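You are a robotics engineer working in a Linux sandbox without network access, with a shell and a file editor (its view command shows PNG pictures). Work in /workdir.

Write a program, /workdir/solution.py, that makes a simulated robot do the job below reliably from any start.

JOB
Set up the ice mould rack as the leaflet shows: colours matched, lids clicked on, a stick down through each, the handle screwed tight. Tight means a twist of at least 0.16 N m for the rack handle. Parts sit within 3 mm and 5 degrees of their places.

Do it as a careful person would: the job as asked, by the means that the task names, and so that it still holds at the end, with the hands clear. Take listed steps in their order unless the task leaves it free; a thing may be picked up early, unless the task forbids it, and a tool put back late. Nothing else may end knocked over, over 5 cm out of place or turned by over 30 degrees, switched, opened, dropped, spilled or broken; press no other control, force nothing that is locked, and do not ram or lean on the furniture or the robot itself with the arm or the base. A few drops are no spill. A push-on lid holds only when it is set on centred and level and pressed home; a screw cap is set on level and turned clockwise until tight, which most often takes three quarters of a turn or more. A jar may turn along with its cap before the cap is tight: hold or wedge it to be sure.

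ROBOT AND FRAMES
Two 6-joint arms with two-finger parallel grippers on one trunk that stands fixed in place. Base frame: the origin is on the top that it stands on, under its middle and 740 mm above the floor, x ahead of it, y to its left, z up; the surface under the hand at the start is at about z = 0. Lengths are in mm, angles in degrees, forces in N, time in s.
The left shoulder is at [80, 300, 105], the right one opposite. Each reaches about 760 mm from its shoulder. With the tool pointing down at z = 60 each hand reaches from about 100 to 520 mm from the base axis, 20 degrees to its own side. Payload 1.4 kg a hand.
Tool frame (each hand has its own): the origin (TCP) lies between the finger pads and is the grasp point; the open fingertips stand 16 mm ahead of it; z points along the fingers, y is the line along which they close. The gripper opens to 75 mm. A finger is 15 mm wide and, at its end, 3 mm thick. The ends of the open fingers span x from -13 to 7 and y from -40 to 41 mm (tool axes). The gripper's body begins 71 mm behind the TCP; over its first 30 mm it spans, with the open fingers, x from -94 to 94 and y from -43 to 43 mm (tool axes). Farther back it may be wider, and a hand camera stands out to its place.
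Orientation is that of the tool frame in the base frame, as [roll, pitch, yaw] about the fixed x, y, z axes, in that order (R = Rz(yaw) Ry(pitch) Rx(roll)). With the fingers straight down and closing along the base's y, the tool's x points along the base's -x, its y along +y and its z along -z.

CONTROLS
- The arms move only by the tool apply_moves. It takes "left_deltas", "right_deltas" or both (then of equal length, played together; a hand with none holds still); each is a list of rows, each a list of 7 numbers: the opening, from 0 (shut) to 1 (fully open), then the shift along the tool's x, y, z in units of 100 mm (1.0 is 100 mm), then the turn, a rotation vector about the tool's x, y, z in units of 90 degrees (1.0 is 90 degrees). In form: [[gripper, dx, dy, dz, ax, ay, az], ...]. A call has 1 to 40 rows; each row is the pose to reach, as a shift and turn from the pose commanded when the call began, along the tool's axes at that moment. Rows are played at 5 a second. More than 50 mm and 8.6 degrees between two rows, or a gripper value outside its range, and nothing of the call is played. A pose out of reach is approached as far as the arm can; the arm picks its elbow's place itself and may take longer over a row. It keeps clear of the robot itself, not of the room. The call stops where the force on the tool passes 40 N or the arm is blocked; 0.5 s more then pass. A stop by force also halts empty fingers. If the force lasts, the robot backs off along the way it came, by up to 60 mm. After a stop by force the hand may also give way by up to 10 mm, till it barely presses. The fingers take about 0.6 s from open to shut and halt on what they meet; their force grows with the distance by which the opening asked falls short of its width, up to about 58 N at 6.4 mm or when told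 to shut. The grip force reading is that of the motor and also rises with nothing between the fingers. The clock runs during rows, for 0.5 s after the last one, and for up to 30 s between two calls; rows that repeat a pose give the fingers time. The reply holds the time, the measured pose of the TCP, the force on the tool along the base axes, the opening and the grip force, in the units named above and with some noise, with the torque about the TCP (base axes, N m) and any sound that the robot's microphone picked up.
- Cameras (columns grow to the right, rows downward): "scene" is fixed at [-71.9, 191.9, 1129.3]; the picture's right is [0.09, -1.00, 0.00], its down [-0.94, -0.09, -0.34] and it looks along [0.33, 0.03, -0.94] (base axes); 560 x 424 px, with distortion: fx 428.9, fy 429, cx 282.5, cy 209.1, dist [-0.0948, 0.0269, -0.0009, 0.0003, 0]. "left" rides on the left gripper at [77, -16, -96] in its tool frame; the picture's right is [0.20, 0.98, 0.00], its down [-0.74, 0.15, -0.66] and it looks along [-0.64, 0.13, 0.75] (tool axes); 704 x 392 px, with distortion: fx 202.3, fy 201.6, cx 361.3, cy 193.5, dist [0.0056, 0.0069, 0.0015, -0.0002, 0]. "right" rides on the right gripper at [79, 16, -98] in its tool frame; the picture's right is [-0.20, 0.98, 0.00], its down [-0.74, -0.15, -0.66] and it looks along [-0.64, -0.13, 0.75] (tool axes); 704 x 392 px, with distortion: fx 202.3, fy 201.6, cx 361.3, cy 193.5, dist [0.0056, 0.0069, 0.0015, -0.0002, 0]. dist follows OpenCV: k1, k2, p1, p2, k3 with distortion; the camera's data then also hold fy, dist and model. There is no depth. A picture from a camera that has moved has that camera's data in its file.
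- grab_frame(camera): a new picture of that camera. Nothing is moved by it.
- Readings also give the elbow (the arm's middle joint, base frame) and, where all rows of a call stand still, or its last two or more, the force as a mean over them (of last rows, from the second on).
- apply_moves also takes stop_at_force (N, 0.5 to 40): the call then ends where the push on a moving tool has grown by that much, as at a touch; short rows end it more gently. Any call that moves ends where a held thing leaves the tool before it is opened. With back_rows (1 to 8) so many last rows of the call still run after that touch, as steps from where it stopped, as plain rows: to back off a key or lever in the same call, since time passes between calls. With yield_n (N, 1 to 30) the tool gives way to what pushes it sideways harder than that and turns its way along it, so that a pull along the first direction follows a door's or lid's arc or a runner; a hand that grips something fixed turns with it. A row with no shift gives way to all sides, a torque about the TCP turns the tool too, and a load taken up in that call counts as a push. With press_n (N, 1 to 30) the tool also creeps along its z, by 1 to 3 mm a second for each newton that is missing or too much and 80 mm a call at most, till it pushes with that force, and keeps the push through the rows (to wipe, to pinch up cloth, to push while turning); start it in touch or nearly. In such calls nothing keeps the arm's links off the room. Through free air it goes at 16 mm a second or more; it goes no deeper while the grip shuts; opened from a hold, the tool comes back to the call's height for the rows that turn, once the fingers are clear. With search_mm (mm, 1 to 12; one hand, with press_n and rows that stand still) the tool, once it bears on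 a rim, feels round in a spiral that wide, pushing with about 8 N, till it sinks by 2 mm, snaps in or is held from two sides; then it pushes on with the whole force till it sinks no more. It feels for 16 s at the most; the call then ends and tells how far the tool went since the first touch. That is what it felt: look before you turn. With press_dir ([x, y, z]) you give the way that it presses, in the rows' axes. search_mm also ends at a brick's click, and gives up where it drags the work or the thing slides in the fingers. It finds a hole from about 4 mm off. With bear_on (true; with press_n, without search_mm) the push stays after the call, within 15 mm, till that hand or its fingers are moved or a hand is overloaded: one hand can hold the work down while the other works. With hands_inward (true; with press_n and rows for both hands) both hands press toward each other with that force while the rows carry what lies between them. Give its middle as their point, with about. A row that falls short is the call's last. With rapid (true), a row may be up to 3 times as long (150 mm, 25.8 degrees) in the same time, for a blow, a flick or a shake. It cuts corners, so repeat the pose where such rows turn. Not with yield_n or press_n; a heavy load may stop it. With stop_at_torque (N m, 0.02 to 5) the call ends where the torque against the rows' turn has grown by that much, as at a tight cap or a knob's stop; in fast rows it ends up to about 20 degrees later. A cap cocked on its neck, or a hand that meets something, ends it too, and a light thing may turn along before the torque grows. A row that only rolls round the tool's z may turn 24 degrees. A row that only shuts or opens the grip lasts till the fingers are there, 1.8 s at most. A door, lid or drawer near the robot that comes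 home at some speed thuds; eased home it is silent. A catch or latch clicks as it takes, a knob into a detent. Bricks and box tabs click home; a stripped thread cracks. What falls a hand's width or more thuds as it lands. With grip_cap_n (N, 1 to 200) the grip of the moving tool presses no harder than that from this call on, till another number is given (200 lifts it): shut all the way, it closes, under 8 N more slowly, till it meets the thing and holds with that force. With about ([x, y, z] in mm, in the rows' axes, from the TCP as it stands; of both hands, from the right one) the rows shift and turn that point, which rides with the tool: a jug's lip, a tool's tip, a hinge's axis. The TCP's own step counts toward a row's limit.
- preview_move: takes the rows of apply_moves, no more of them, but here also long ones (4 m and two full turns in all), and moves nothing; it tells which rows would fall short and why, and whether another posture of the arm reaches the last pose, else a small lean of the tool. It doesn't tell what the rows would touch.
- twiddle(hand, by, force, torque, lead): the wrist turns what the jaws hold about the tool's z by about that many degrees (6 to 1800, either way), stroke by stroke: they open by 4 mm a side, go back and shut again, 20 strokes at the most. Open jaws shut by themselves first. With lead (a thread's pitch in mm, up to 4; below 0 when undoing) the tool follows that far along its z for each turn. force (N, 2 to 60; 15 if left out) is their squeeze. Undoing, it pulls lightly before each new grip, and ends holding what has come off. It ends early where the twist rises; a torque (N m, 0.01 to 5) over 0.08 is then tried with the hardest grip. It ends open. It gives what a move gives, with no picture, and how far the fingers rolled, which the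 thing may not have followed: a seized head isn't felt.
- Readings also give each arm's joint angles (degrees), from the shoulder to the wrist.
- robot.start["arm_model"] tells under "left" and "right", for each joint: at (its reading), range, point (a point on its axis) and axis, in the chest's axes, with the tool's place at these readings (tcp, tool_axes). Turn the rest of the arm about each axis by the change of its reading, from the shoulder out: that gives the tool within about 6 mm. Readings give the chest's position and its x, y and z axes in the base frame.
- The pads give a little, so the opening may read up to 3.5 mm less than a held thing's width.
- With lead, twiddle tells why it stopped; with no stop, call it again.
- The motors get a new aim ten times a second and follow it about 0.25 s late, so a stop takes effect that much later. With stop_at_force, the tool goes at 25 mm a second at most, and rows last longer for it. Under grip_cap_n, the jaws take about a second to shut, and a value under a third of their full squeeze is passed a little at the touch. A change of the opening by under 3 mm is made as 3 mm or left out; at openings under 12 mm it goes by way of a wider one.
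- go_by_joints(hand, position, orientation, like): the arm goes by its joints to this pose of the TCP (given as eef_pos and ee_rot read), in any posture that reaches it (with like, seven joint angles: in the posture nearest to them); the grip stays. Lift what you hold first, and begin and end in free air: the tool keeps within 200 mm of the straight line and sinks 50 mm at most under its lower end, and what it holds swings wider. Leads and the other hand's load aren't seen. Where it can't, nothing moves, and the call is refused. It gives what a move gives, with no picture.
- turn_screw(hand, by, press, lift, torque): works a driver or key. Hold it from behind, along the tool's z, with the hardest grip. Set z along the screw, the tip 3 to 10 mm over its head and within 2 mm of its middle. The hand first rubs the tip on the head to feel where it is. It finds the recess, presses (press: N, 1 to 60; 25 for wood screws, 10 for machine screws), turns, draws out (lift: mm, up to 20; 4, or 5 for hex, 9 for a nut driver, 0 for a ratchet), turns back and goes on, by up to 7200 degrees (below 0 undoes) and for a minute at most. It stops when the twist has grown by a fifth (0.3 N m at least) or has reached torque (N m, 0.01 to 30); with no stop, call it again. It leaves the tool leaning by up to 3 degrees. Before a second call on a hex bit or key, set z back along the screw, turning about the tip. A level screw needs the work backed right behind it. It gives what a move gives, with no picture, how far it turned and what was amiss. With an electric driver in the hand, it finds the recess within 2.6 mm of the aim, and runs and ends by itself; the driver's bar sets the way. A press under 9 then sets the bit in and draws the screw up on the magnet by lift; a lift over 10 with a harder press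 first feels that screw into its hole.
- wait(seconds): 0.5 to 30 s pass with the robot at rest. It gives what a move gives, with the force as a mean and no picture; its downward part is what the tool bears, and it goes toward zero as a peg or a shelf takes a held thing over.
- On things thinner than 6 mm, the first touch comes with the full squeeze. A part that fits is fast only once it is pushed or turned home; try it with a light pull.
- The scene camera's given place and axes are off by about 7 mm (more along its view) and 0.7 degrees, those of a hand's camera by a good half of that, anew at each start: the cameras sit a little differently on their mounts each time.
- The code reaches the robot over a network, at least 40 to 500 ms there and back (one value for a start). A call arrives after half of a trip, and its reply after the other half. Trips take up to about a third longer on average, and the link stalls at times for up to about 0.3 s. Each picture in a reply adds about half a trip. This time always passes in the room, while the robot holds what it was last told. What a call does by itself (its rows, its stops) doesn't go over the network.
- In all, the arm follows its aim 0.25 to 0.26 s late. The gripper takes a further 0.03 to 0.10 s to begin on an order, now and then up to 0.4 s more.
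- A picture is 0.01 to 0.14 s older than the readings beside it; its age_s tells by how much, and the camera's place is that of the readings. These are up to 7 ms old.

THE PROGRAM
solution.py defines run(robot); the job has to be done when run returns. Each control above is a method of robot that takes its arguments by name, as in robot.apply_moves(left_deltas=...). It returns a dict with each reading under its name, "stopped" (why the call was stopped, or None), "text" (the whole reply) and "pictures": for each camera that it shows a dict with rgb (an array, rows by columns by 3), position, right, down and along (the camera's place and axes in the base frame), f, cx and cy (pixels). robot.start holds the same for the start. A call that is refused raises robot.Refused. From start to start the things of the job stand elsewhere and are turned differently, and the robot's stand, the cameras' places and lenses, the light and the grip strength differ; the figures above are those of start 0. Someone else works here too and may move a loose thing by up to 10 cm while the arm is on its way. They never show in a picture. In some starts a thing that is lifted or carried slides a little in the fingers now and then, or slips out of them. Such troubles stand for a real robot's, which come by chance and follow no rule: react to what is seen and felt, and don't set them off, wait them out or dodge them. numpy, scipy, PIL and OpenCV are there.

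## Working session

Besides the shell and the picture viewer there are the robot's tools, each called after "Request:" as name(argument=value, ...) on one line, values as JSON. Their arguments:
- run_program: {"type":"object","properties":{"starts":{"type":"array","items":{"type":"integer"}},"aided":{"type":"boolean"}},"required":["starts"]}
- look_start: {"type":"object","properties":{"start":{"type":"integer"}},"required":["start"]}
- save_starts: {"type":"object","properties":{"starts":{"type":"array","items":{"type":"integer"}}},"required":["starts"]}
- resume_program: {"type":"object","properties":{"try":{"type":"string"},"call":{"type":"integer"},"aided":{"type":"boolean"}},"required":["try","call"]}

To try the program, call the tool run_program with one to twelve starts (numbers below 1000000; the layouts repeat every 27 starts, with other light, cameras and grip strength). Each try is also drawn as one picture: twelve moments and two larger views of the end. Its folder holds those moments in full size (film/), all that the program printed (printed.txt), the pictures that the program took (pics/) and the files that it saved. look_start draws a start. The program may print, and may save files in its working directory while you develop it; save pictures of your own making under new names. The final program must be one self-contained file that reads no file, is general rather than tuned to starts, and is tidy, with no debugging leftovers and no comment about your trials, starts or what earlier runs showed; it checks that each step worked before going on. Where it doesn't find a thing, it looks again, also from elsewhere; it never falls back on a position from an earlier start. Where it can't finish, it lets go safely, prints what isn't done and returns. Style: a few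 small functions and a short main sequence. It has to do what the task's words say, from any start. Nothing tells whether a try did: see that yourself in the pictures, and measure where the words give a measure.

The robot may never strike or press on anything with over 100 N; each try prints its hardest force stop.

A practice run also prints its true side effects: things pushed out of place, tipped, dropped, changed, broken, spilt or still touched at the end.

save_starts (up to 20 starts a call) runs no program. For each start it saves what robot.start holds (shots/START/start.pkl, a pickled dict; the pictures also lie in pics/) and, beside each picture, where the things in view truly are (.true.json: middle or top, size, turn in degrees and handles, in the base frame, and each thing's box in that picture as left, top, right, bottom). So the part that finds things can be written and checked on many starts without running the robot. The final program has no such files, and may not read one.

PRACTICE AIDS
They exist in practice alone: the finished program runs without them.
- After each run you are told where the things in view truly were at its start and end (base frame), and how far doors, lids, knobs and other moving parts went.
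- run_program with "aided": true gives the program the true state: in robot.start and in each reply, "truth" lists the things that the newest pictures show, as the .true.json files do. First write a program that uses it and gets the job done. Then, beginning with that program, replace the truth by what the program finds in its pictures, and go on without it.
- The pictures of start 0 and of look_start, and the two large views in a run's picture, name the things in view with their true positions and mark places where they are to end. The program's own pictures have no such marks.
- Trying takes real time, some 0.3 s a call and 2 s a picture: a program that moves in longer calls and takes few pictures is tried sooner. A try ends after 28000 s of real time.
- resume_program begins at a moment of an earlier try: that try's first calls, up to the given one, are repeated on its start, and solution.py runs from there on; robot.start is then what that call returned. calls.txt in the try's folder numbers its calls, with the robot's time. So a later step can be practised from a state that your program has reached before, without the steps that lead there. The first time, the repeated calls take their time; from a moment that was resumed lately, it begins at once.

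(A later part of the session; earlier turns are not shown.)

```bash
cd /workdir; ls dev dev/src; wc -l dev/src/*.py; ls runs | tail -40; df -h /workdir | tail -1
```

```text
dev:
005_start0.pkl
005_start5.pkl
005_start7.pkl
a.png
b.png
b.sh
cal0.py
cal1.py
cal2.py
e1.py
e2.py
e3.py
e4.py
e5.py
fr.py
h.py
kin.py
m.py
mot.py
sheet.py
sheet0.png
sheet1.png
sheet2.png
sheet3.png
sheet4.png
src
t0.py
t1.py
t10.py
t11.py
t2.py
t3.py
t4.py
t5.py
t6.py
t7.py
t8.py
t9.py
tr.py
ws.py
x_mot.py

dev/src:
a_geo.py
b_view.py
c_rack.py
d_parts.py
  153 dev/src/a_geo.py
  176 dev/src/b_view.py
   87 dev/src/c_rack.py
  130 dev/src/d_parts.py
  546 total
002_start1
004_start0
005_start0
005_start5
005_start7
006_start0
007_start1
007_start11
007_start14
007_start15
007_start16
007_start17
007_start2
007_start21
007_start24
007_start3
007_start6
007_start8
008_start0
008_start1
008_start2
009_start3
009_start4
009_start5
/dev/vda        252G  2.7G   79G   4% /
```

```bash
cd /workdir; cat dev/src/a_geo.py
```

```text
from functools import cached_property

import cv2
import numpy as np

X, Y, Z = np.eye(3)
DOWN = np.diag([-1.0, 1.0, -1.0])


def unit(v):
    v = np.asarray(v, float)
    return v / (np.linalg.norm(v, axis=-1, keepdims=True) + 1e-12)


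def spin(axis, degrees):
    """Rotation (or a stack of them) about a unit axis."""
    a = np.radians(np.asarray(degrees, float))[..., None, None]
    k = np.cross(np.eye(3), axis)
    return np.eye(3) + np.sin(a) * k + (1 - np.cos(a)) * (k @ k)


def rot(degrees):
    """Rotation from a rotation vector in degrees."""
    return cv2.Rodrigues(np.radians(np.asarray(degrees, float)))[0]


def rotvec(R):
    return np.degrees(cv2.Rodrigues(np.ascontiguousarray(R[:3, :3]))[0].ravel())


def pose(R=np.eye(3), p=(0, 0, 0)):
    R, p = np.asarray(R, float), np.asarray(p, float)
    T = np.zeros(np.broadcast_shapes(R.shape[:-2], p.shape[:-1]) + (4, 4))
    T[..., :3, :3], T[..., :3, 3], T[..., 3, 3] = R, p, 1
    return T


def shift(*p):
    return pose(p=p if len(p) == 3 else p[0])


def inv(T):
    return np.linalg.inv(T)


def apply(T, points):
    return np.asarray(points, float) @ np.swapaxes(T[..., :3, :3], -1, -2) + (T[:3, 3] if T.ndim == 2 else T[..., None, :3, 3])


def nudged(T, x):
    """T shifted by x[:3] and turned by x[3:], both in its own axes."""
    return T @ pose(rot(x[3:]), x[:3])


def gap(A, B):
    """The step from A to B in A's axes, as nudged takes it."""
    D = inv(A) @ B
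    return np.r_[D[:3, 3], rotvec(D)]


def heading(v):
    return np.degrees(np.arctan2(v[..., 1], v[..., 0]))


def wrap(degrees, period=360):
    return (degrees + period / 2) % period - period / 2


def circle(radius, z=0.0, n=48):
    a = np.arange(n) * 2 * np.pi / n
    return np.c_[radius * np.cos(a), radius * np.sin(a), np.full(n, float(z))]


# The arm: shoulder offset, upper arm, forearm, wrist link, and the TCP seen from the wrist.
SHOULDER, UPPER, FOREARM, WRIST, REACH = 20.0, 264.0, np.array([245.0, 0, 60]), 74.0, np.array([44.0, 0, 166.3])
LIMITS = np.array([[-145, 145], [-88, 118], [2, 175], [-88, 88], [-88, 88], [-118, 118]], float)


def forward(base, q):
    """Tool pose for joint angles q (any leading shape)."""
    q = np.moveaxis(np.asarray(q, float), -1, 0)
    fore = q[1] + q[2] - 90
    wrist = SHOULDER * X + spin(Y, q[1]) @ (UPPER * Z) + spin(Y, fore) @ FOREARM + spin(Y, fore + q[3]) @ (WRIST * X)
    yaw = spin(Z, q[0])
    R = yaw @ spin(Y, fore + q[3]) @ spin(Z, q[4]) @ spin(X, q[5]) @ spin(Y, 90)
    return pose(R, base + (yaw @ wrist[..., None])[..., 0] + R @ REACH)


def inverse(base, T):
    """Joint angles for tool poses T; NaN where the arm is too short."""
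    wrist = T[..., :3, 3] - T[..., :3, :3] @ REACH - base
    yaw = heading(wrist)
    R = spin(Z, -yaw) @ T[..., :3, :3]
    pitch = np.degrees(np.arctan2(-R[..., 2, 2], R[..., 0, 2]))
    side = np.degrees(np.arcsin(np.clip(R[..., 1, 2], -1, 1)))
    rest = spin(Z, -side) @ spin(Y, -pitch) @ R
    r = np.hypot(wrist[..., 0], wrist[..., 1]) - SHOULDER - WRIST * np.cos(np.radians(pitch))
    z = wrist[..., 2] + WRIST * np.sin(np.radians(pitch))
    d, fore = np.hypot(r, z), np.linalg.norm(FOREARM)
    with np.errstate(invalid="ignore"):
        upper = np.degrees(np.arctan2(r, z) - np.arccos((d * d + UPPER ** 2 - fore ** 2) / (2 * d * UPPER)))
        elbow = np.degrees(np.arccos((d * d - UPPER ** 2 - fore ** 2) / (2 * UPPER * fore)) + np.arctan2(FOREARM[2], FOREARM[0]))
    roll = np.degrees(np.arctan2(rest[..., 2, 1], rest[..., 1, 1]))
    return np.stack([yaw, upper, elbow, wrap(pitch - upper - elbow + 90), side, roll], -1)


def slack(q):
    """Degrees left to the nearest joint limit; negative when out of reach."""
    return np.nan_to_num(np.minimum(q - LIMITS[:, 0], LIMITS[:, 1] - q), nan=-99).min(-1)


def leaning(azimuth, tilt, roll=0.0, side=0.0):
    """Tool axes: fingers down, leaning by tilt toward the azimuth and by side across it, then rolled."""
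    return spin(Z, azimuth) @ spin(Y, -np.asarray(tilt)) @ spin(X, side) @ spin(Z, roll) @ DOWN


class ArmModel:
    """Where an arm's tool and camera truly are for given joint readings."""

    SPREAD = np.array([0.7, 0.7, 0.7, 3, 3, 3, 2, 2, 2, 4, 4, 6, 0.5, 0.5, 0.5])

    def __init__(self, base, start, mount):
        self.base, self.given_mount = np.asarray(base, float), mount
        self.first = inverse(self.base, start)
        self.wood = np.ones(1)  # how warm the table has looked to its camera
        self.errors = np.zeros(15)  # of the six joints, the tool's first place, the camera's place and its turn

    def foot(self, errors=None):
        errors = self.errors if errors is None else errors
        return errors[6:9] + forward(self.base, self.first)[:3, 3] - forward(0, self.first + errors[:6])[:3, 3]

    def tool_at(self, q, errors=None):
        errors = self.errors if errors is None else errors
        return forward(self.foot(errors), q + errors[:6])

    def joints_for(self, T):
        return inverse(self.foot(), T) - self.errors[:6]

    def mount(self, errors=None):
        return nudged(self.given_mount, (self.errors if errors is None else errors)[9:])


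def box(low, high):
    return np.array([[x, y, z] for x in (low[0], high[0]) for y in (low[1], high[1]) for z in (low[2], high[2])], float)


def hand_pieces(width):
    """The hand as convex pieces, each given by its corners in the tool's axes."""
    tip = np.array([[x, y, z] for z, xs, ys in ((16, (-7, 5), (0, 3)), (-7, (-28, 7), (0, 8)), (-55, (-58, 8), (2, 26)), (-68, (-58, 8), (2, 26)))
                    for x in xs for y in ys], float)
    heel = box((-92, 2, -70), (-50, 28, -54))
    fingers = [(piece + width / 2 * Y) * [1, side, 1] for side in (1, -1) for piece in (tip, heel)]
    return fingers + [box((-95, -48, -95), (3, 48, -62)), box((-76, -32, -160), (-12, 32, -95))]
```

```bash
cd /workdir; cat dev/src/b_view.py dev/src/c_rack.py
```

```text
# ---------------------------------------------------------------- pictures

PURPLE, ORANGE, GREEN = range(3)
COLOURS = ("purple", "orange", "green")
TABLE = np.array([[x, y, 0] for x in range(20, 500, 8) for y in range(-300, 500, 8)], float)


def ramp(value, low, high):
    return np.clip((value - low) / (high - low), 0, 1)


def sample(image, uv):
    """Bilinear samples at pixel places uv of any shape; NaN outside the picture."""
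    flat = np.clip(np.nan_to_num(uv, nan=-9), -9, 9999).reshape(-1, 2).astype(np.float32)
    rows = np.resize(flat, (-(-len(flat) // 512), 512, 2))
    found = cv2.remap(image, rows, None, cv2.INTER_LINEAR, borderValue=(np.nan,) * 4)
    return found.reshape(-1, *image.shape[2:])[:len(flat)].reshape(uv.shape[:-1] + image.shape[2:])


def camera_pose(picture):
    u, _, v = np.linalg.svd(np.c_[picture["right"], picture["down"], picture["along"]])
    return pose(u @ v, picture["position"])


class View:
    """A hand camera's picture, with the joint angles and the opening that were read for it."""

    def __init__(self, picture, arm):
        self.arm, self.q, self.width = arm, arm.q.copy(), arm.width
        self.rgb = np.asarray(picture["rgb"], np.uint8)
        self.focal, self.centre = np.array([picture["f"], picture["fy"]]), np.array([picture["cx"], picture["cy"]])
        self.dist = np.array(picture["dist"], float)
        self.place()

    def place(self):
        self.tool = self.arm.tool_at(self.q)
        self.camera = self.tool @ self.arm.mount()
        self.eye = self.camera[:3, 3]

    def project(self, points, camera=None):
        camera = self.camera if camera is None else camera
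        p = (np.asarray(points, float) - camera[:3, 3]) @ camera[:3, :3]
        depth = np.where(p[..., 2] > 0.3 * np.linalg.norm(p, axis=-1), p[..., 2], np.nan)
        x, y, (k1, k2, p1, p2, k3) = p[..., 0] / depth, p[..., 1] / depth, self.dist
        r = x * x + y * y
        grow = 1 + r * (k1 + r * (k2 + r * k3))
        bent = [x * grow + 2 * p1 * x * y + p2 * (r + 2 * x * x), y * grow + p1 * (r + 2 * y * y) + 2 * p2 * x * y]
        return np.stack(bent, -1) * self.focal + self.centre

    def rays(self, uv):
        uv = np.asarray(uv, float)
        flat = cv2.undistortPoints(((uv - self.centre) / self.focal).reshape(-1, 1, 2), np.eye(3), self.dist)[:, 0]
        return unit(np.c_[flat, np.ones(len(flat))] @ self.camera[:3, :3].T).reshape(uv.shape[:-1] + (3,))

    def on_level(self, uv, z):
        """Where the rays through uv meet the height z."""
        ray = self.rays(uv)
        return self.eye + ray * (z - self.eye[2]) / np.minimum(ray[..., 2:], -1e-3)

    def scale(self, point):
        """Pixels per millimetre at a point."""
        return self.focal[0] / max((point - self.eye) @ self.camera[:3, 2], 20)

    @cached_property
    def hand(self):
        """Mask of the pixels that the robot's own hand covers."""
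        mask = np.zeros(self.rgb.shape[:2], np.uint8)
        for corners in hand_pieces(self.width):
            uv = self.project(apply(self.tool, corners))
            cv2.fillConvexPoly(mask, cv2.convexHull(np.int32(uv[np.isfinite(uv[:, 0])])), 1)
        return cv2.dilate(mask, np.ones((5, 5))) > 0

    def masked(self, image):
        image = image.astype(np.float32)
        image[self.hand] = np.nan
        return image

    @cached_property
    def image(self):
        return self.masked(self.rgb)

    @cached_property
    def bright(self):
        return self.image.mean(-1)

    def edges(self, colour, tinted):
        """The image in which to look for the edge of something coloured."""
        return self.image if not tinted else self.tinted[colour]

    @cached_property
    def tinted(self):
        return [np.dstack([self.image, 120 * self.tints[..., colour]]) for colour in range(3)]

    @cached_property
    def smooth(self):
        """The picture's three planes, with the light's own colour taken out."""
        rgb = cv2.GaussianBlur(self.rgb, (0, 0), 0.7).astype(np.float32)
        some = rgb[::3, ::3].reshape(-1, 3)
        grey = some[(some.min(1) > 0.68 * some.max(1)) & (some.max(1) < 245) & (some.max(1) > 40)]
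        cast = np.median(grey / grey.mean(1, keepdims=True), 0) if len(grey) > 200 else np.ones(3)
        return np.moveaxis(rgb / (1 + (cast - 1) * ramp(rgb.max(-1, keepdims=True), 250, 210)).astype(np.float32), -1, 0).copy()

    @cached_property
    def hues(self):
        """How near each pixel's hue is to purple, orange and green, from 0 to 1, however pale it is."""
        r, g, b = self.smooth
        floor = 3 + 0.04 * g
        purple = ramp(b - g, floor, 2.5 * floor) * ramp(r - g, -0.1 * floor, floor) * ramp((b - g) / (abs(r - g) + 4), 0.45, 0.7)
        orange = ramp(r - b, 2 * floor, 4 * floor) * ramp(r - g, -floor, 0) * ramp(g - b, 0, floor)
        green = ramp(g - b, floor, 3 * floor) * ramp(g - r, 0.1 * floor, floor)
        return self.masked(np.dstack([purple, orange, green]))

    @cached_property
    def tints(self):
        """The same for the parts' strong colours; orange has to stand out from the wood of the table."""
        r, g, b = self.smooth
        warmth = (r - b) / np.interp(g, [0, 30, 70, 130, 255], [25, 45, 70, 90, 90]).astype(np.float32)
        wood = sample(self.masked(warmth), self.project(TABLE))
        self.arm.wood = np.r_[self.arm.wood, wood[wood > 0.45]][-20000:]
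        tints = self.hues.copy()
        tints[..., ORANGE] *= ramp(warmth / np.median(self.arm.wood), 1.25, 1.55)
        tints[..., PURPLE] = ramp((b - g + 0.2 * (r - g)) / (g + 15), 0.06, 0.2) * ramp((r - g) / (g + 15), 0.03, 0.15)
        return self.masked(tints)


def edge_marks(image, uv, normal, reach, sign=None):
    """Looks across an outline, reach pixels to each side, for a step in the image: gives its pixel and its height.

    With a sign, only steps count where the image falls (1) or rises (-1) along the normal."""
    steps = np.arange(-reach - 1, reach + 1.01, 0.5)
    profile = sample(image, uv[:, None] + normal[:, None] * steps[:, None])
    fall = profile[:, :-2] - profile[:, 2:]
    fall = np.linalg.norm(fall, axis=-1) if sign is None else np.maximum(fall * sign, 0)
    seen, fall, steps = np.isfinite(fall).all(1), np.nan_to_num(fall), steps[1:-1]
    best = (fall * (1 - 0.4 * (steps / (reach + 1)) ** 2)).argmax(1)
    height = fall[np.arange(len(best)), best]
    weight = np.maximum(fall - 0.4 * height[:, None], 0) * (abs(steps - steps[best, None]) <= 1.5)
    offset = (weight * steps).sum(1) / (weight.sum(1) + 1e-9)
    return uv + normal * offset[:, None], np.where(seen, height, np.nan)


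def outline(view, place, corners, count=48):
    """Points along the outline of a convex shape: in its own axes, as pixels, and the outward normals there."""
    uv = view.project(apply(place, corners))
    if not np.isfinite(uv).all():
        return np.zeros((0, 3)), np.zeros((0, 2)), np.zeros((0, 2))
    hull = cv2.convexHull(uv.astype(np.float32), returnPoints=False)[:, 0]
    ahead = np.roll(hull, -1)
    lengths = np.linalg.norm(uv[ahead] - uv[hull], axis=1)
    at = (np.arange(count) + 0.5) * lengths.sum() / count
    side = np.searchsorted(lengths.cumsum(), at)
    back = ((lengths.cumsum()[side] - at) / lengths[side])[:, None]
    points = corners[hull[side]] * back + corners[ahead[side]] * (1 - back)
    return points, view.project(apply(place, points)), unit(uv[ahead[side]] - uv[hull[side]])[:, ::-1] * [1, -1]


def misses(view, marks, place):
    """How many pixels each mark (point of a thing, pixel found, normal) lies off the thing's outline."""
    return ((view.project(apply(place, marks[:, :3])) - marks[:, 3:5]) * marks[:, 5:7]).sum(1)


def solve(residuals, spread, scale=1.0, start=None, rounds=4):
    """Robust least squares for small corrections whose likely size is known."""
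    spread = np.asarray(spread, float)
    x = np.zeros(len(spread)) if start is None else np.array(start, float)
    for _ in range(rounds):
        miss = residuals(x)
        slope = np.nan_to_num([(residuals(x + step) - miss) / 1e-4 for step in 1e-4 * np.diag(spread)]) / scale
        miss, move = np.nan_to_num(miss) / scale, np.zeros(len(x))
        for _ in range(4):
            weighted = slope / (1 + (miss + move @ slope) ** 2)
            move = -np.linalg.solve(weighted @ slope.T + np.eye(len(x)), weighted @ miss + x / spread)
        x = x + move * spread
    return x


# ---------------------------------------------------------------- the rack, and the arms' errors

# In the rack's axes y runs from the green holes to the purple ones, and z = 0 is the table.
PLATE_TOP, HOLE_RADIUS, RING_RADIUS = 48.0, 23.2, 30.7
HOLES = np.array([[x, y, PLATE_TOP] for y in (76, 0, -76) for x in (46, -46)], float)
HOLE_COLOUR = np.repeat([PURPLE, ORANGE, GREEN], 2)
BARE_PLATE = np.array([[x, y, PLATE_TOP] for x, y in ((0, 38), (0, -38), (0, 105), (0, -105), (74, 38), (74, -38), (-74, 38), (-74, -38))], float)


def level_pose(x, y, yaw, z=0.0):
    return pose(spin(Z, yaw), (x, y, z))


def search_rack(view, tops):
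    """The likeliest rack pose in a picture and its score; tops is the height of what each hole holds, or 0."""
    cell = 4
    grid = np.stack(np.meshgrid(np.arange(20, 620, cell), np.arange(-420, 580, cell), indexing="ij"), -1)
    radius = np.hypot(*np.mgrid[-11:12, -11:12]) * cell

    def from_above(image, z):
        return np.nan_to_num(sample(image, view.project(np.dstack([grid, np.full(grid.shape[:2], z)]))))

    def match(tint, inner, outer):
        inside, around = (radius >= inner) & (radius <= outer), radius > outer + 6
        return cv2.GaussianBlur(cv2.filter2D(tint, -1, inside / inside.sum() - around / around.sum()), (0, 0), 1)

    above = {z: from_above(view.tints if z else view.hues, z or PLATE_TOP) for z in set(tops)}
    maps = [match(above[z][..., colour], 0 if z else 22, 27 if z else 32) for z, colour in zip(tops, HOLE_COLOUR)]
    grey = 2 * ramp(view.image.min(-1) / (view.image.max(-1) + 1), 0.6, 0.8) - 1
    maps += [cv2.GaussianBlur(from_above(grey, PLATE_TOP), (0, 0), 1.5)] * len(BARE_PLATE)
    best = (-9, None)
    for yaw in range(-45, 46, 3):
        steps = np.round(apply(level_pose(0, 0, yaw), np.r_[HOLES, BARE_PLATE])[:, :2] / cell).astype(int)
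        each = np.array([np.roll(found, -step, (0, 1)) for found, step in zip(maps, steps)])
        score = each[:6].mean(0) + np.maximum(each[0:6:2], each[1:6:2]).min(0) + 0.4 * each[6:].mean(0)
        at = np.unravel_index(score.argmax(), score.shape)
        best = max(best, (score[at], level_pose(*grid[at], yaw)), key=lambda found: found[0])
    return best


def ring_marks(view, rack, reach, holes):
    """Marks on the edges of the holes' coloured rings."""
    colourful = view.image.max(-1) - view.image.min(-1)
    found = []
    for hole in holes:
        for radius, side in ((RING_RADIUS, 1), (HOLE_RADIUS, -1)):
            points, uv, normal = outline(view, rack, HOLES[hole] + circle(radius, n=96))
            if len(points):
                uv, step = edge_marks(colourful, uv, normal * side, reach, 1)
                good = (step > 10) & (sample(view.hues, uv - normal * side * 1.5)[:, HOLE_COLOUR[hole]] > 0.5)
                found.append(np.c_[points, uv, normal][good])
    return np.vstack(found + [np.zeros((0, 7))])


def sight_rack(view, rack, slop):
    """The rack's pose as one picture shows it when the camera's aim may be off by slop degrees, with its marks."""
    middle = np.array([HOLES[:, None] + circle(radius, n=20) for radius in (27, 34, 18)])
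    given = rack
    for step, count in ((1.2, int(slop / 1.2)), (0.4, 2)):
        turns = [rot([a * step, b * step, 0]) for a in range(-count, count + 1) for b in range(-count, count + 1)]
        places = view.camera @ pose(turns) @ inv(view.camera) @ rack
        tints = np.nan_to_num(sample(view.hues, view.project(apply(places, middle.reshape(-1, 3))))).reshape(-1, 3, 6, 20, 3)
        rack = places[(tints[:, :, range(6), :, HOLE_COLOUR].sum((0, 3)) @ [1, -0.5, -0.5]).argmax()]
    for reach in (6, 5, 4, 3, 2, 2):
        marks = ring_marks(view, rack, reach, range(6))
        if len(marks) < 100:
            return None
        rack = nudged(rack, solve(lambda x: misses(view, marks, nudged(rack, x)), [20, 20, 20, 5, 5, 5], reach / 4, rounds=2))
    marks = marks[abs(misses(view, marks, rack)) < 0.8]
    return (view, rack, marks) if len(marks) > 130 and len(np.unique(np.round(marks[:, 1] / 76))) == 3 else None


def fit_arm(arm, sightings, rack, rack_spread):
    """Sets the arm's errors so that all sightings show one level rack. Gives it and each sighting's miss in pixels."""
    corners = box((-70, -100, PLATE_TOP), (70, 100, PLATE_TOP))[::2]
    seen = [apply(inv(view.camera) @ place, corners) for view, place, _ in sightings]
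    q = np.array([view.q for view, _, _ in sightings])

    def residuals(x):
        cameras = arm.tool_at(q, x[:15]) @ arm.mount(x[:15])
        return (apply(inv(cameras) @ rack @ level_pose(*x[15:]), corners) - seen).ravel()
    spread, x = np.r_[arm.SPREAD, rack_spread], np.r_[arm.errors, 0, 0, 0]
    for scale in (20, 4, 1):
        x = solve(residuals, spread, scale, x)
    return x, np.linalg.norm(residuals(x).reshape(len(q), -1, 3), axis=-1).mean(1)
```

```bash
cd /workdir; cat dev/src/d_parts.py; cat dev/h.py; cat dev/x_mot.py; cat dev/b.sh; cat dev/e5.py
```

```text
# ---------------------------------------------------------------- moulds and lids

# A part's own origin is the middle of its foot, and z runs up through it.
MOULD_HEIGHT, MOUTH = 70.0, 22.7
SHAPES = {"mould": np.r_[circle(17.5, 0, 64), circle(24.5, MOULD_HEIGHT, 64)], "lid": np.r_[circle(28, 5, 64), circle(28, 13, 64)]}
MIDDLE = {"mould": 37.0, "lid": 10.0, "stick": 57.0, "handle": 55.0}
BOARD = 8.0


class Part:
    """A part of the job: what it is, where it is, and the hole that it has been put into."""

    def __init__(self, kind, colour, place):
        self.kind, self.colour, self.place, self.hole = kind, colour, place, None

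    def __str__(self):
        return self.kind if self.colour is None else f"{COLOURS[self.colour]} {self.kind}"

    @property
    def middle(self):
        return apply(self.place, MIDDLE[self.kind] * Z)

    @property
    def tilt(self):
        return np.degrees(np.arccos(np.clip(self.place[2, 2], -1, 1)))


def placed(kind, middle, yaw=0.0, tilt=0.0):
    """The pose of a part with its middle here, leaning by tilt toward yaw."""
    return pose(spin(Z, yaw) @ spin(Y, tilt), middle) @ shift(0, 0, -MIDDLE[kind])


def colouring(view, part, place):
    """How much more a part's inside has its colour than its surroundings do; None if too little of it is in view."""
    _, uv, normal = outline(view, place, SHAPES[part.kind], 24)
    if not len(uv):
        return None
    inside = sample(view.tints, uv + (uv.mean(0) - uv) * np.array([0.2, 0.55])[:, None, None])[..., part.colour]
    outside = sample(view.tints, uv + normal * (1.5 + 2 * view.scale(place[:3, 3])))[:, part.colour]
    return np.nanmean(inside) - np.nanmean(outside) if min(np.isfinite(inside).mean(), np.isfinite(outside).mean()) > 0.4 else None


def part_marks(view, part, place, reach):
    """Marks on a part's outline and on a mould's rim, and how many points of these are in view."""
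    points, uv, normal = outline(view, place, SHAPES[part.kind], 64)
    if not len(uv):
        return np.zeros((0, 7)), 0
    uv, step = edge_marks(view.edges(part.colour, reach > 2), uv, normal, reach)
    marks = np.c_[points, uv, normal]
    eye = apply(inv(place), view.eye) - MOULD_HEIGHT * Z
    if part.kind == "mould" and unit(eye)[2] > 0.25:
        points, uv, normal = outline(view, place, circle(MOUTH, MOULD_HEIGHT, 64), 40)
        near = points[:, :2] @ unit(eye[:2]) > 0.3 * MOUTH
        uv, rise = edge_marks(view.bright, uv[near], normal[near], reach, -1)
        marks, step = np.r_[marks, np.c_[points[near], uv, normal[near]]], np.r_[step, 1.7 * rise]
    return marks[step > 9], np.isfinite(step).sum()


def likeness(views, part, place):
    """How well the pictures that show this place agree that the part is there, from 0 to 1."""
    scores = []
    for view in views:
        colour = colouring(view, part, place)
        if colour is not None:
            marks, count = part_marks(view, part, place, 3)
            on_edge = ramp(abs(misses(view, marks, place)) - view.scale(place[:3, 3]), 1.8, 0.4).sum() / max(count, 20)
            scores.append(ramp(colour, 0, 0.7) * on_edge)
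    return np.mean(sorted(scores)[len(scores) // 3:]) if scores else 0.0


def fit_part(views, part, place, spread, reaches=(8, 5, 3, 2)):
    """Moves a part's outline onto its edges in the pictures. The spread is for a shift and a turn about its middle."""
    middle, x = shift(apply(place, MIDDLE[part.kind] * Z)), np.zeros(6)

    def moved(x):
        return nudged(middle, x) @ inv(middle) @ place
    for reach in reaches:
        marks = [(view, part_marks(view, part, moved(x), reach)[0]) for view in views]
        marks = [(view, found) for view, found in marks if len(found) >= 10]
        if not marks:
            break
        x = solve(lambda x: np.concatenate([misses(view, found, moved(x)) for view, found in marks]), spread, reach / 2, x, 2)
    return moved(x)


def guesses(view, colour):
    """For each blob of a colour that is about as big as a part: the parts and poses that might explain it."""
    count, _, stats, centres = cv2.connectedComponentsWithStats(np.uint8(view.tints[..., colour] > 0.5), connectivity=4)
    for area, centre in zip(stats[1:, 4], centres[1:]):
        spot = view.on_level(centre, 25) if area > 60 else None
        if spot is None or not (-120 < spot[0] < 640 and abs(spot[1]) < 800) or not 500 < area / view.scale(spot) ** 2 < 9000:
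            continue
        poses = [("lid", 14, 0, 0), ("mould", 41, 0, 0)] + [("mould", 22, yaw, 85) for yaw in range(0, 360, 30)]
        poses += [("mould", 36, yaw, 55) for yaw in range(0, 360, 60)]
        yield spot, [Part(kind, colour, placed(kind, view.on_level(centre, z), yaw, tilt)) for kind, z, yaw, tilt in poses]


def nearest_views(views, point, count):
    showing = [view for view in views if np.isfinite(sample(view.image, view.project(point + circle(22, n=6)))[:, 0]).sum() >= 4]
    return sorted(showing, key=lambda view: np.linalg.norm(view.eye - point))[:count]


def loose_spread(part):
    upright = part.tilt < 25
    return [20, 20, 4] + ([5, 5, 0.01] if part.kind == "lid" else [0.3, 0.3, 0.01] if upright else [6, 6, 12])


def find_parts(views, colours=range(3), wanted=lambda spot: True):
    """The moulds and lids that these pictures show, the surest first."""
    found = []
    for colour in colours:
        blobs = [(view, spot, parts) for view in views for spot, parts in guesses(view, colour) if wanted(spot)]
        for view, spot, parts in sorted(blobs, key=lambda blob: np.linalg.norm(blob[0].eye - blob[1])):
            if any(known.colour == colour and score > 0.7 and np.linalg.norm(view.project(known.middle) - view.project(spot)) < 22 * view.scale(spot)
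                   for score, known in found):
                continue
            best = sorted(((colouring(view, part, part.place) or 0, n, part) for n, part in enumerate(parts)), reverse=True)
            for _, _, part in [one for rank, one in enumerate(best) if one[0] > 0.4 and (rank < 2 or one[1] < 2)]:
                near = nearest_views(views, part.middle, 5)
                if np.median([colouring(other, part, part.place) or 0 for other in near + [view]]) > 0.2:
                    part.place = fit_part(near, part, part.place, loose_spread(part))
                    found.append((likeness(near, part, part.place), part))
    kept = []
    for score, part in sorted(found, key=lambda one: -one[0]):
        if score > 0.5 and 3 < part.middle[2] < 55 and all(np.linalg.norm((part.middle - other.middle)[:2]) > 40 for other in kept):
            part.score = score
            kept.append(part)
    return kept
"""offline harness"""
import pickle,sys,glob,json,time,os
for f in sorted(glob.glob('/workdir/dev/src/[a-f]_*.py')): exec(compile(open(f).read(),f,'exec'))
np.set_printoptions(precision=2,suppress=True,linewidth=200)
def read_pose(o,h):
    r,p,y=o[h+'_ee_rot']; return pose(spin(Z,y)@spin(Y,p)@spin(X,r),o[h+'_eef_pos'])
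def load(run):
    d=pickle.load(open(f'/workdir/runs/{run}/log.pkl','rb')); st=d['start']; arms={}
    for h in ('left','right'):
        a=ArmModel([60,300 if h=='left' else -300,105],read_pose(st,h),inv(read_pose(st,h))@camera_pose(st['pictures'][h])); a.hand=h; arms[h]=a
    views=[]
    for e in d['log']:
        a=arms[e['cam']]; a.q=inverse(a.base,e['T']); a.width=e['grip']; v=View(e['pic'],a); v.tag=e['tag']; v.e=e; views.append(v)
    return st,arms,views
def show(ims,out='/workdir/dev/a.png',cols=2,sc=1,flip=False):
    ims=[cv2.resize(np.ascontiguousarray(i[::-1,::-1] if flip else i),None,fx=sc,fy=sc,interpolation=cv2.INTER_CUBIC if sc>1 else cv2.INTER_AREA) for i in ims]
    H=max(i.shape[0] for i in ims);W=max(i.shape[1] for i in ims); o=np.zeros((-(-len(ims)//cols)*H,cols*W,3),np.uint8)
    for k,i in enumerate(ims): o[k//cols*H:k//cols*H+i.shape[0],k%cols*W:k%cols*W+i.shape[1]]=i
    cv2.imwrite(out,o[...,::-1])
def big(v,sc): return cv2.resize(v.rgb,None,fx=sc,fy=sc,interpolation=cv2.INTER_CUBIC)
def dots(im,uv,c=(255,255,0),sc=1,r=0):
    for p in np.reshape(uv,(-1,2)):
        if np.isfinite(p).all() and abs(p).max()<5000: cv2.circle(im,tuple(np.int32(np.round((p+.5)*sc-.5)).tolist()),r,c,-1)
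RUNS7=[f'007_start{s}' for s in (1,2,3,6,8,11,14,15,16,17,21,24)]
def truth(s):
    out={}
    for f in glob.glob(f'/workdir/shots/{s}/pics/*.true.json'):
        for t in json.load(open(f))['things']: out[(t['name'],tuple(t['centre']))]=t
    return list(out.values())
def loaded(run):
    st,arms,V=load(run); E,rack=pickle.load(open(f'/workdir/runs/{run}/cal.pkl','rb'))
    for h,a in arms.items(): a.errors=E[h]
    for v in V: v.place()
    return st,arms,V,rack
import pickle, time, os
LOG=[]
OUT=open('out.txt','w')
def say(*a): print(*a,file=OUT,flush=True)
np.set_printoptions(precision=2,suppress=True,linewidth=200)
class Arm:
    def __init__(s, robot, hand):
        s.robot, s.hand = robot, hand
        s.base=np.array([60,300 if hand=='left' else -300,105.])
        s.take(robot.start); s.cmd = s.T.copy(); s.grip=1.0
    def take(s, o):
        h=s.hand; s.o=o; r,p,y=o[h+'_ee_rot']
        s.T = pose(spin(Z,y)@spin(Y,p)@spin(X,r), o[h+'_eef_pos']); s.q=inverse(s.base,s.T)
    def play(s, Ts, grip=None, **kw):
        if grip is not None: s.grip=grip
        for i in range(0,len(Ts),40):
            rows=[[s.grip,*map(float,gap(s.cmd,T)/([100]*3+[90]*3))] for T in Ts[i:i+40]]
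            o=s.robot.apply_moves(**{s.hand+'_deltas':rows},**kw)
            s.take(o); s.cmd=Ts[i:i+40][-1].copy()
            if o['stopped'] or 'reach' in o['text'] or 'short' in o['text']: say('STOP',o['stopped'],o['text'].split('\n')[-3:]); s.cmd=s.T.copy(); break
        return o
    def joint(s,T,grip=None,tail=()):
        q0=inverse(s.base,s.cmd); q1=inverse(s.base,T)
        if slack(q1)<1: say('no ik',T[:3,3],q1); return None
        n=1
        while True:
            Ts=forward(s.base,q0+(q1-q0)*np.arange(0,n+1)[:,None]/n)
            if all(np.linalg.norm(g[:3])<45 and np.linalg.norm(g[3:])<8 for g in [gap(a,b) for a,b in zip(Ts,Ts[1:])]): break
            n+=1
        return s.play(list(Ts[1:])+[forward(s.base,q1+t) for t in tail],grip)
    def pic(s,tag='',cam=None,other=None):
        p=s.robot.grab_frame(camera=cam or s.hand)['pictures'][cam or s.hand]
        LOG.append(dict(tag=tag,hand=s.hand,cam=cam or s.hand,pic=p,T=s.T.copy(),grip=s.o[s.hand+'_grip_width'],other=None if other is None else (other.T.copy(),other.o[other.hand+'_grip_width'])))
    def polar(s,r,az,z,tilt=0,roll=0,side=0):
        return pose(leaning(az,tilt,roll,side),np.r_[s.base[:2],0]+spin(Z,az)@[r,0,z])
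    def at(s,p,tilt=0,roll=0,side=0):
        d=np.array(p[:2])-s.base[:2]
        return s.polar(np.hypot(*d),heading(d),p[2],tilt,roll,side)
    def rise(s):
        q=s.q; T=s.at([*s.T[:2,3],s.T[2,3]+40],10); s.joint(T)
    def calviews(s,rack,n):
        rng=np.random.default_rng(0); N=6000
        az=heading(rack-s.base)+rng.uniform(-25,25,N)
        R=leaning(az,rng.uniform(0,40,N),rng.uniform(-105,105,N),rng.uniform(-25,25,N))
        ray=unit(np.c_[rng.uniform(-.45,-.15,N),rng.uniform(-.3,.3,N),np.ones(N)])
        dist=rng.uniform(200,420,N)
        T=pose(R,rack-(R@(ray*dist[:,None]+[77,0,-96])[...,None])[...,0]); q=inverse(s.base,T)
        pts=apply(T,[[0,0,16],[100,0,-96],[-94,43,-71],[-94,-43,-71],[0,60,-60],[0,-60,-60]])
        r=np.hypot(*(T[:,:2,3]-s.base[:2]).T)
        ok=(slack(q)>4)&(pts[...,2].min(1)>145)&(pts[...,0].max(1)<480)&(r>170)
        ok&=dist<dist[ok].min()+90
        q=q[ok]; T=T[ok]; w=q/[15,25,25,15,15,40]; sel=[0]
        for _ in range(n): sel.append(np.argmax(np.min([np.linalg.norm(w-w[i],axis=1) for i in sel],0)))
        return sorted(T[sel[1:]],key=lambda T:inverse(s.base,T)[5])
def save(robot):
    pickle.dump(dict(start=dict(robot.start),log=LOG),open('log.pkl','wb'))
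#!/bin/bash
cd /workdir; cat dev/src/a_geo.py dev/x_mot.py dev/$1.py > solution.py
def run(robot):
    out=[]; rng=np.random.default_rng(1)
    for h in ('left','right'):
      L=Arm(robot,h); L.rise()
      for r,z,t,roll in ((200,150,0,0),(300,150,0,-80),(420,180,30,40)):
        L.joint(L.polar(r,30 if h=='left' else -10,z+20,t+10,roll)); q0=inverse(L.base,L.cmd); qc=q0.copy(); seq=[]
        for k in range(22):
            qn=q0+rng.uniform(-1,1,6)*(2.0 if k%2 else 1.0); n=1+k%3
            L.play(list(forward(L.base,qc+(qn-qc)*np.arange(1,n+1)[:,None]/n))); qc=qn
            seq.append(np.r_[qc,L.q,n,L.o[h+'_wrist_force']])
        out.append(np.array(seq))
    pickle.dump(out,open('fr.pkl','wb'))
```

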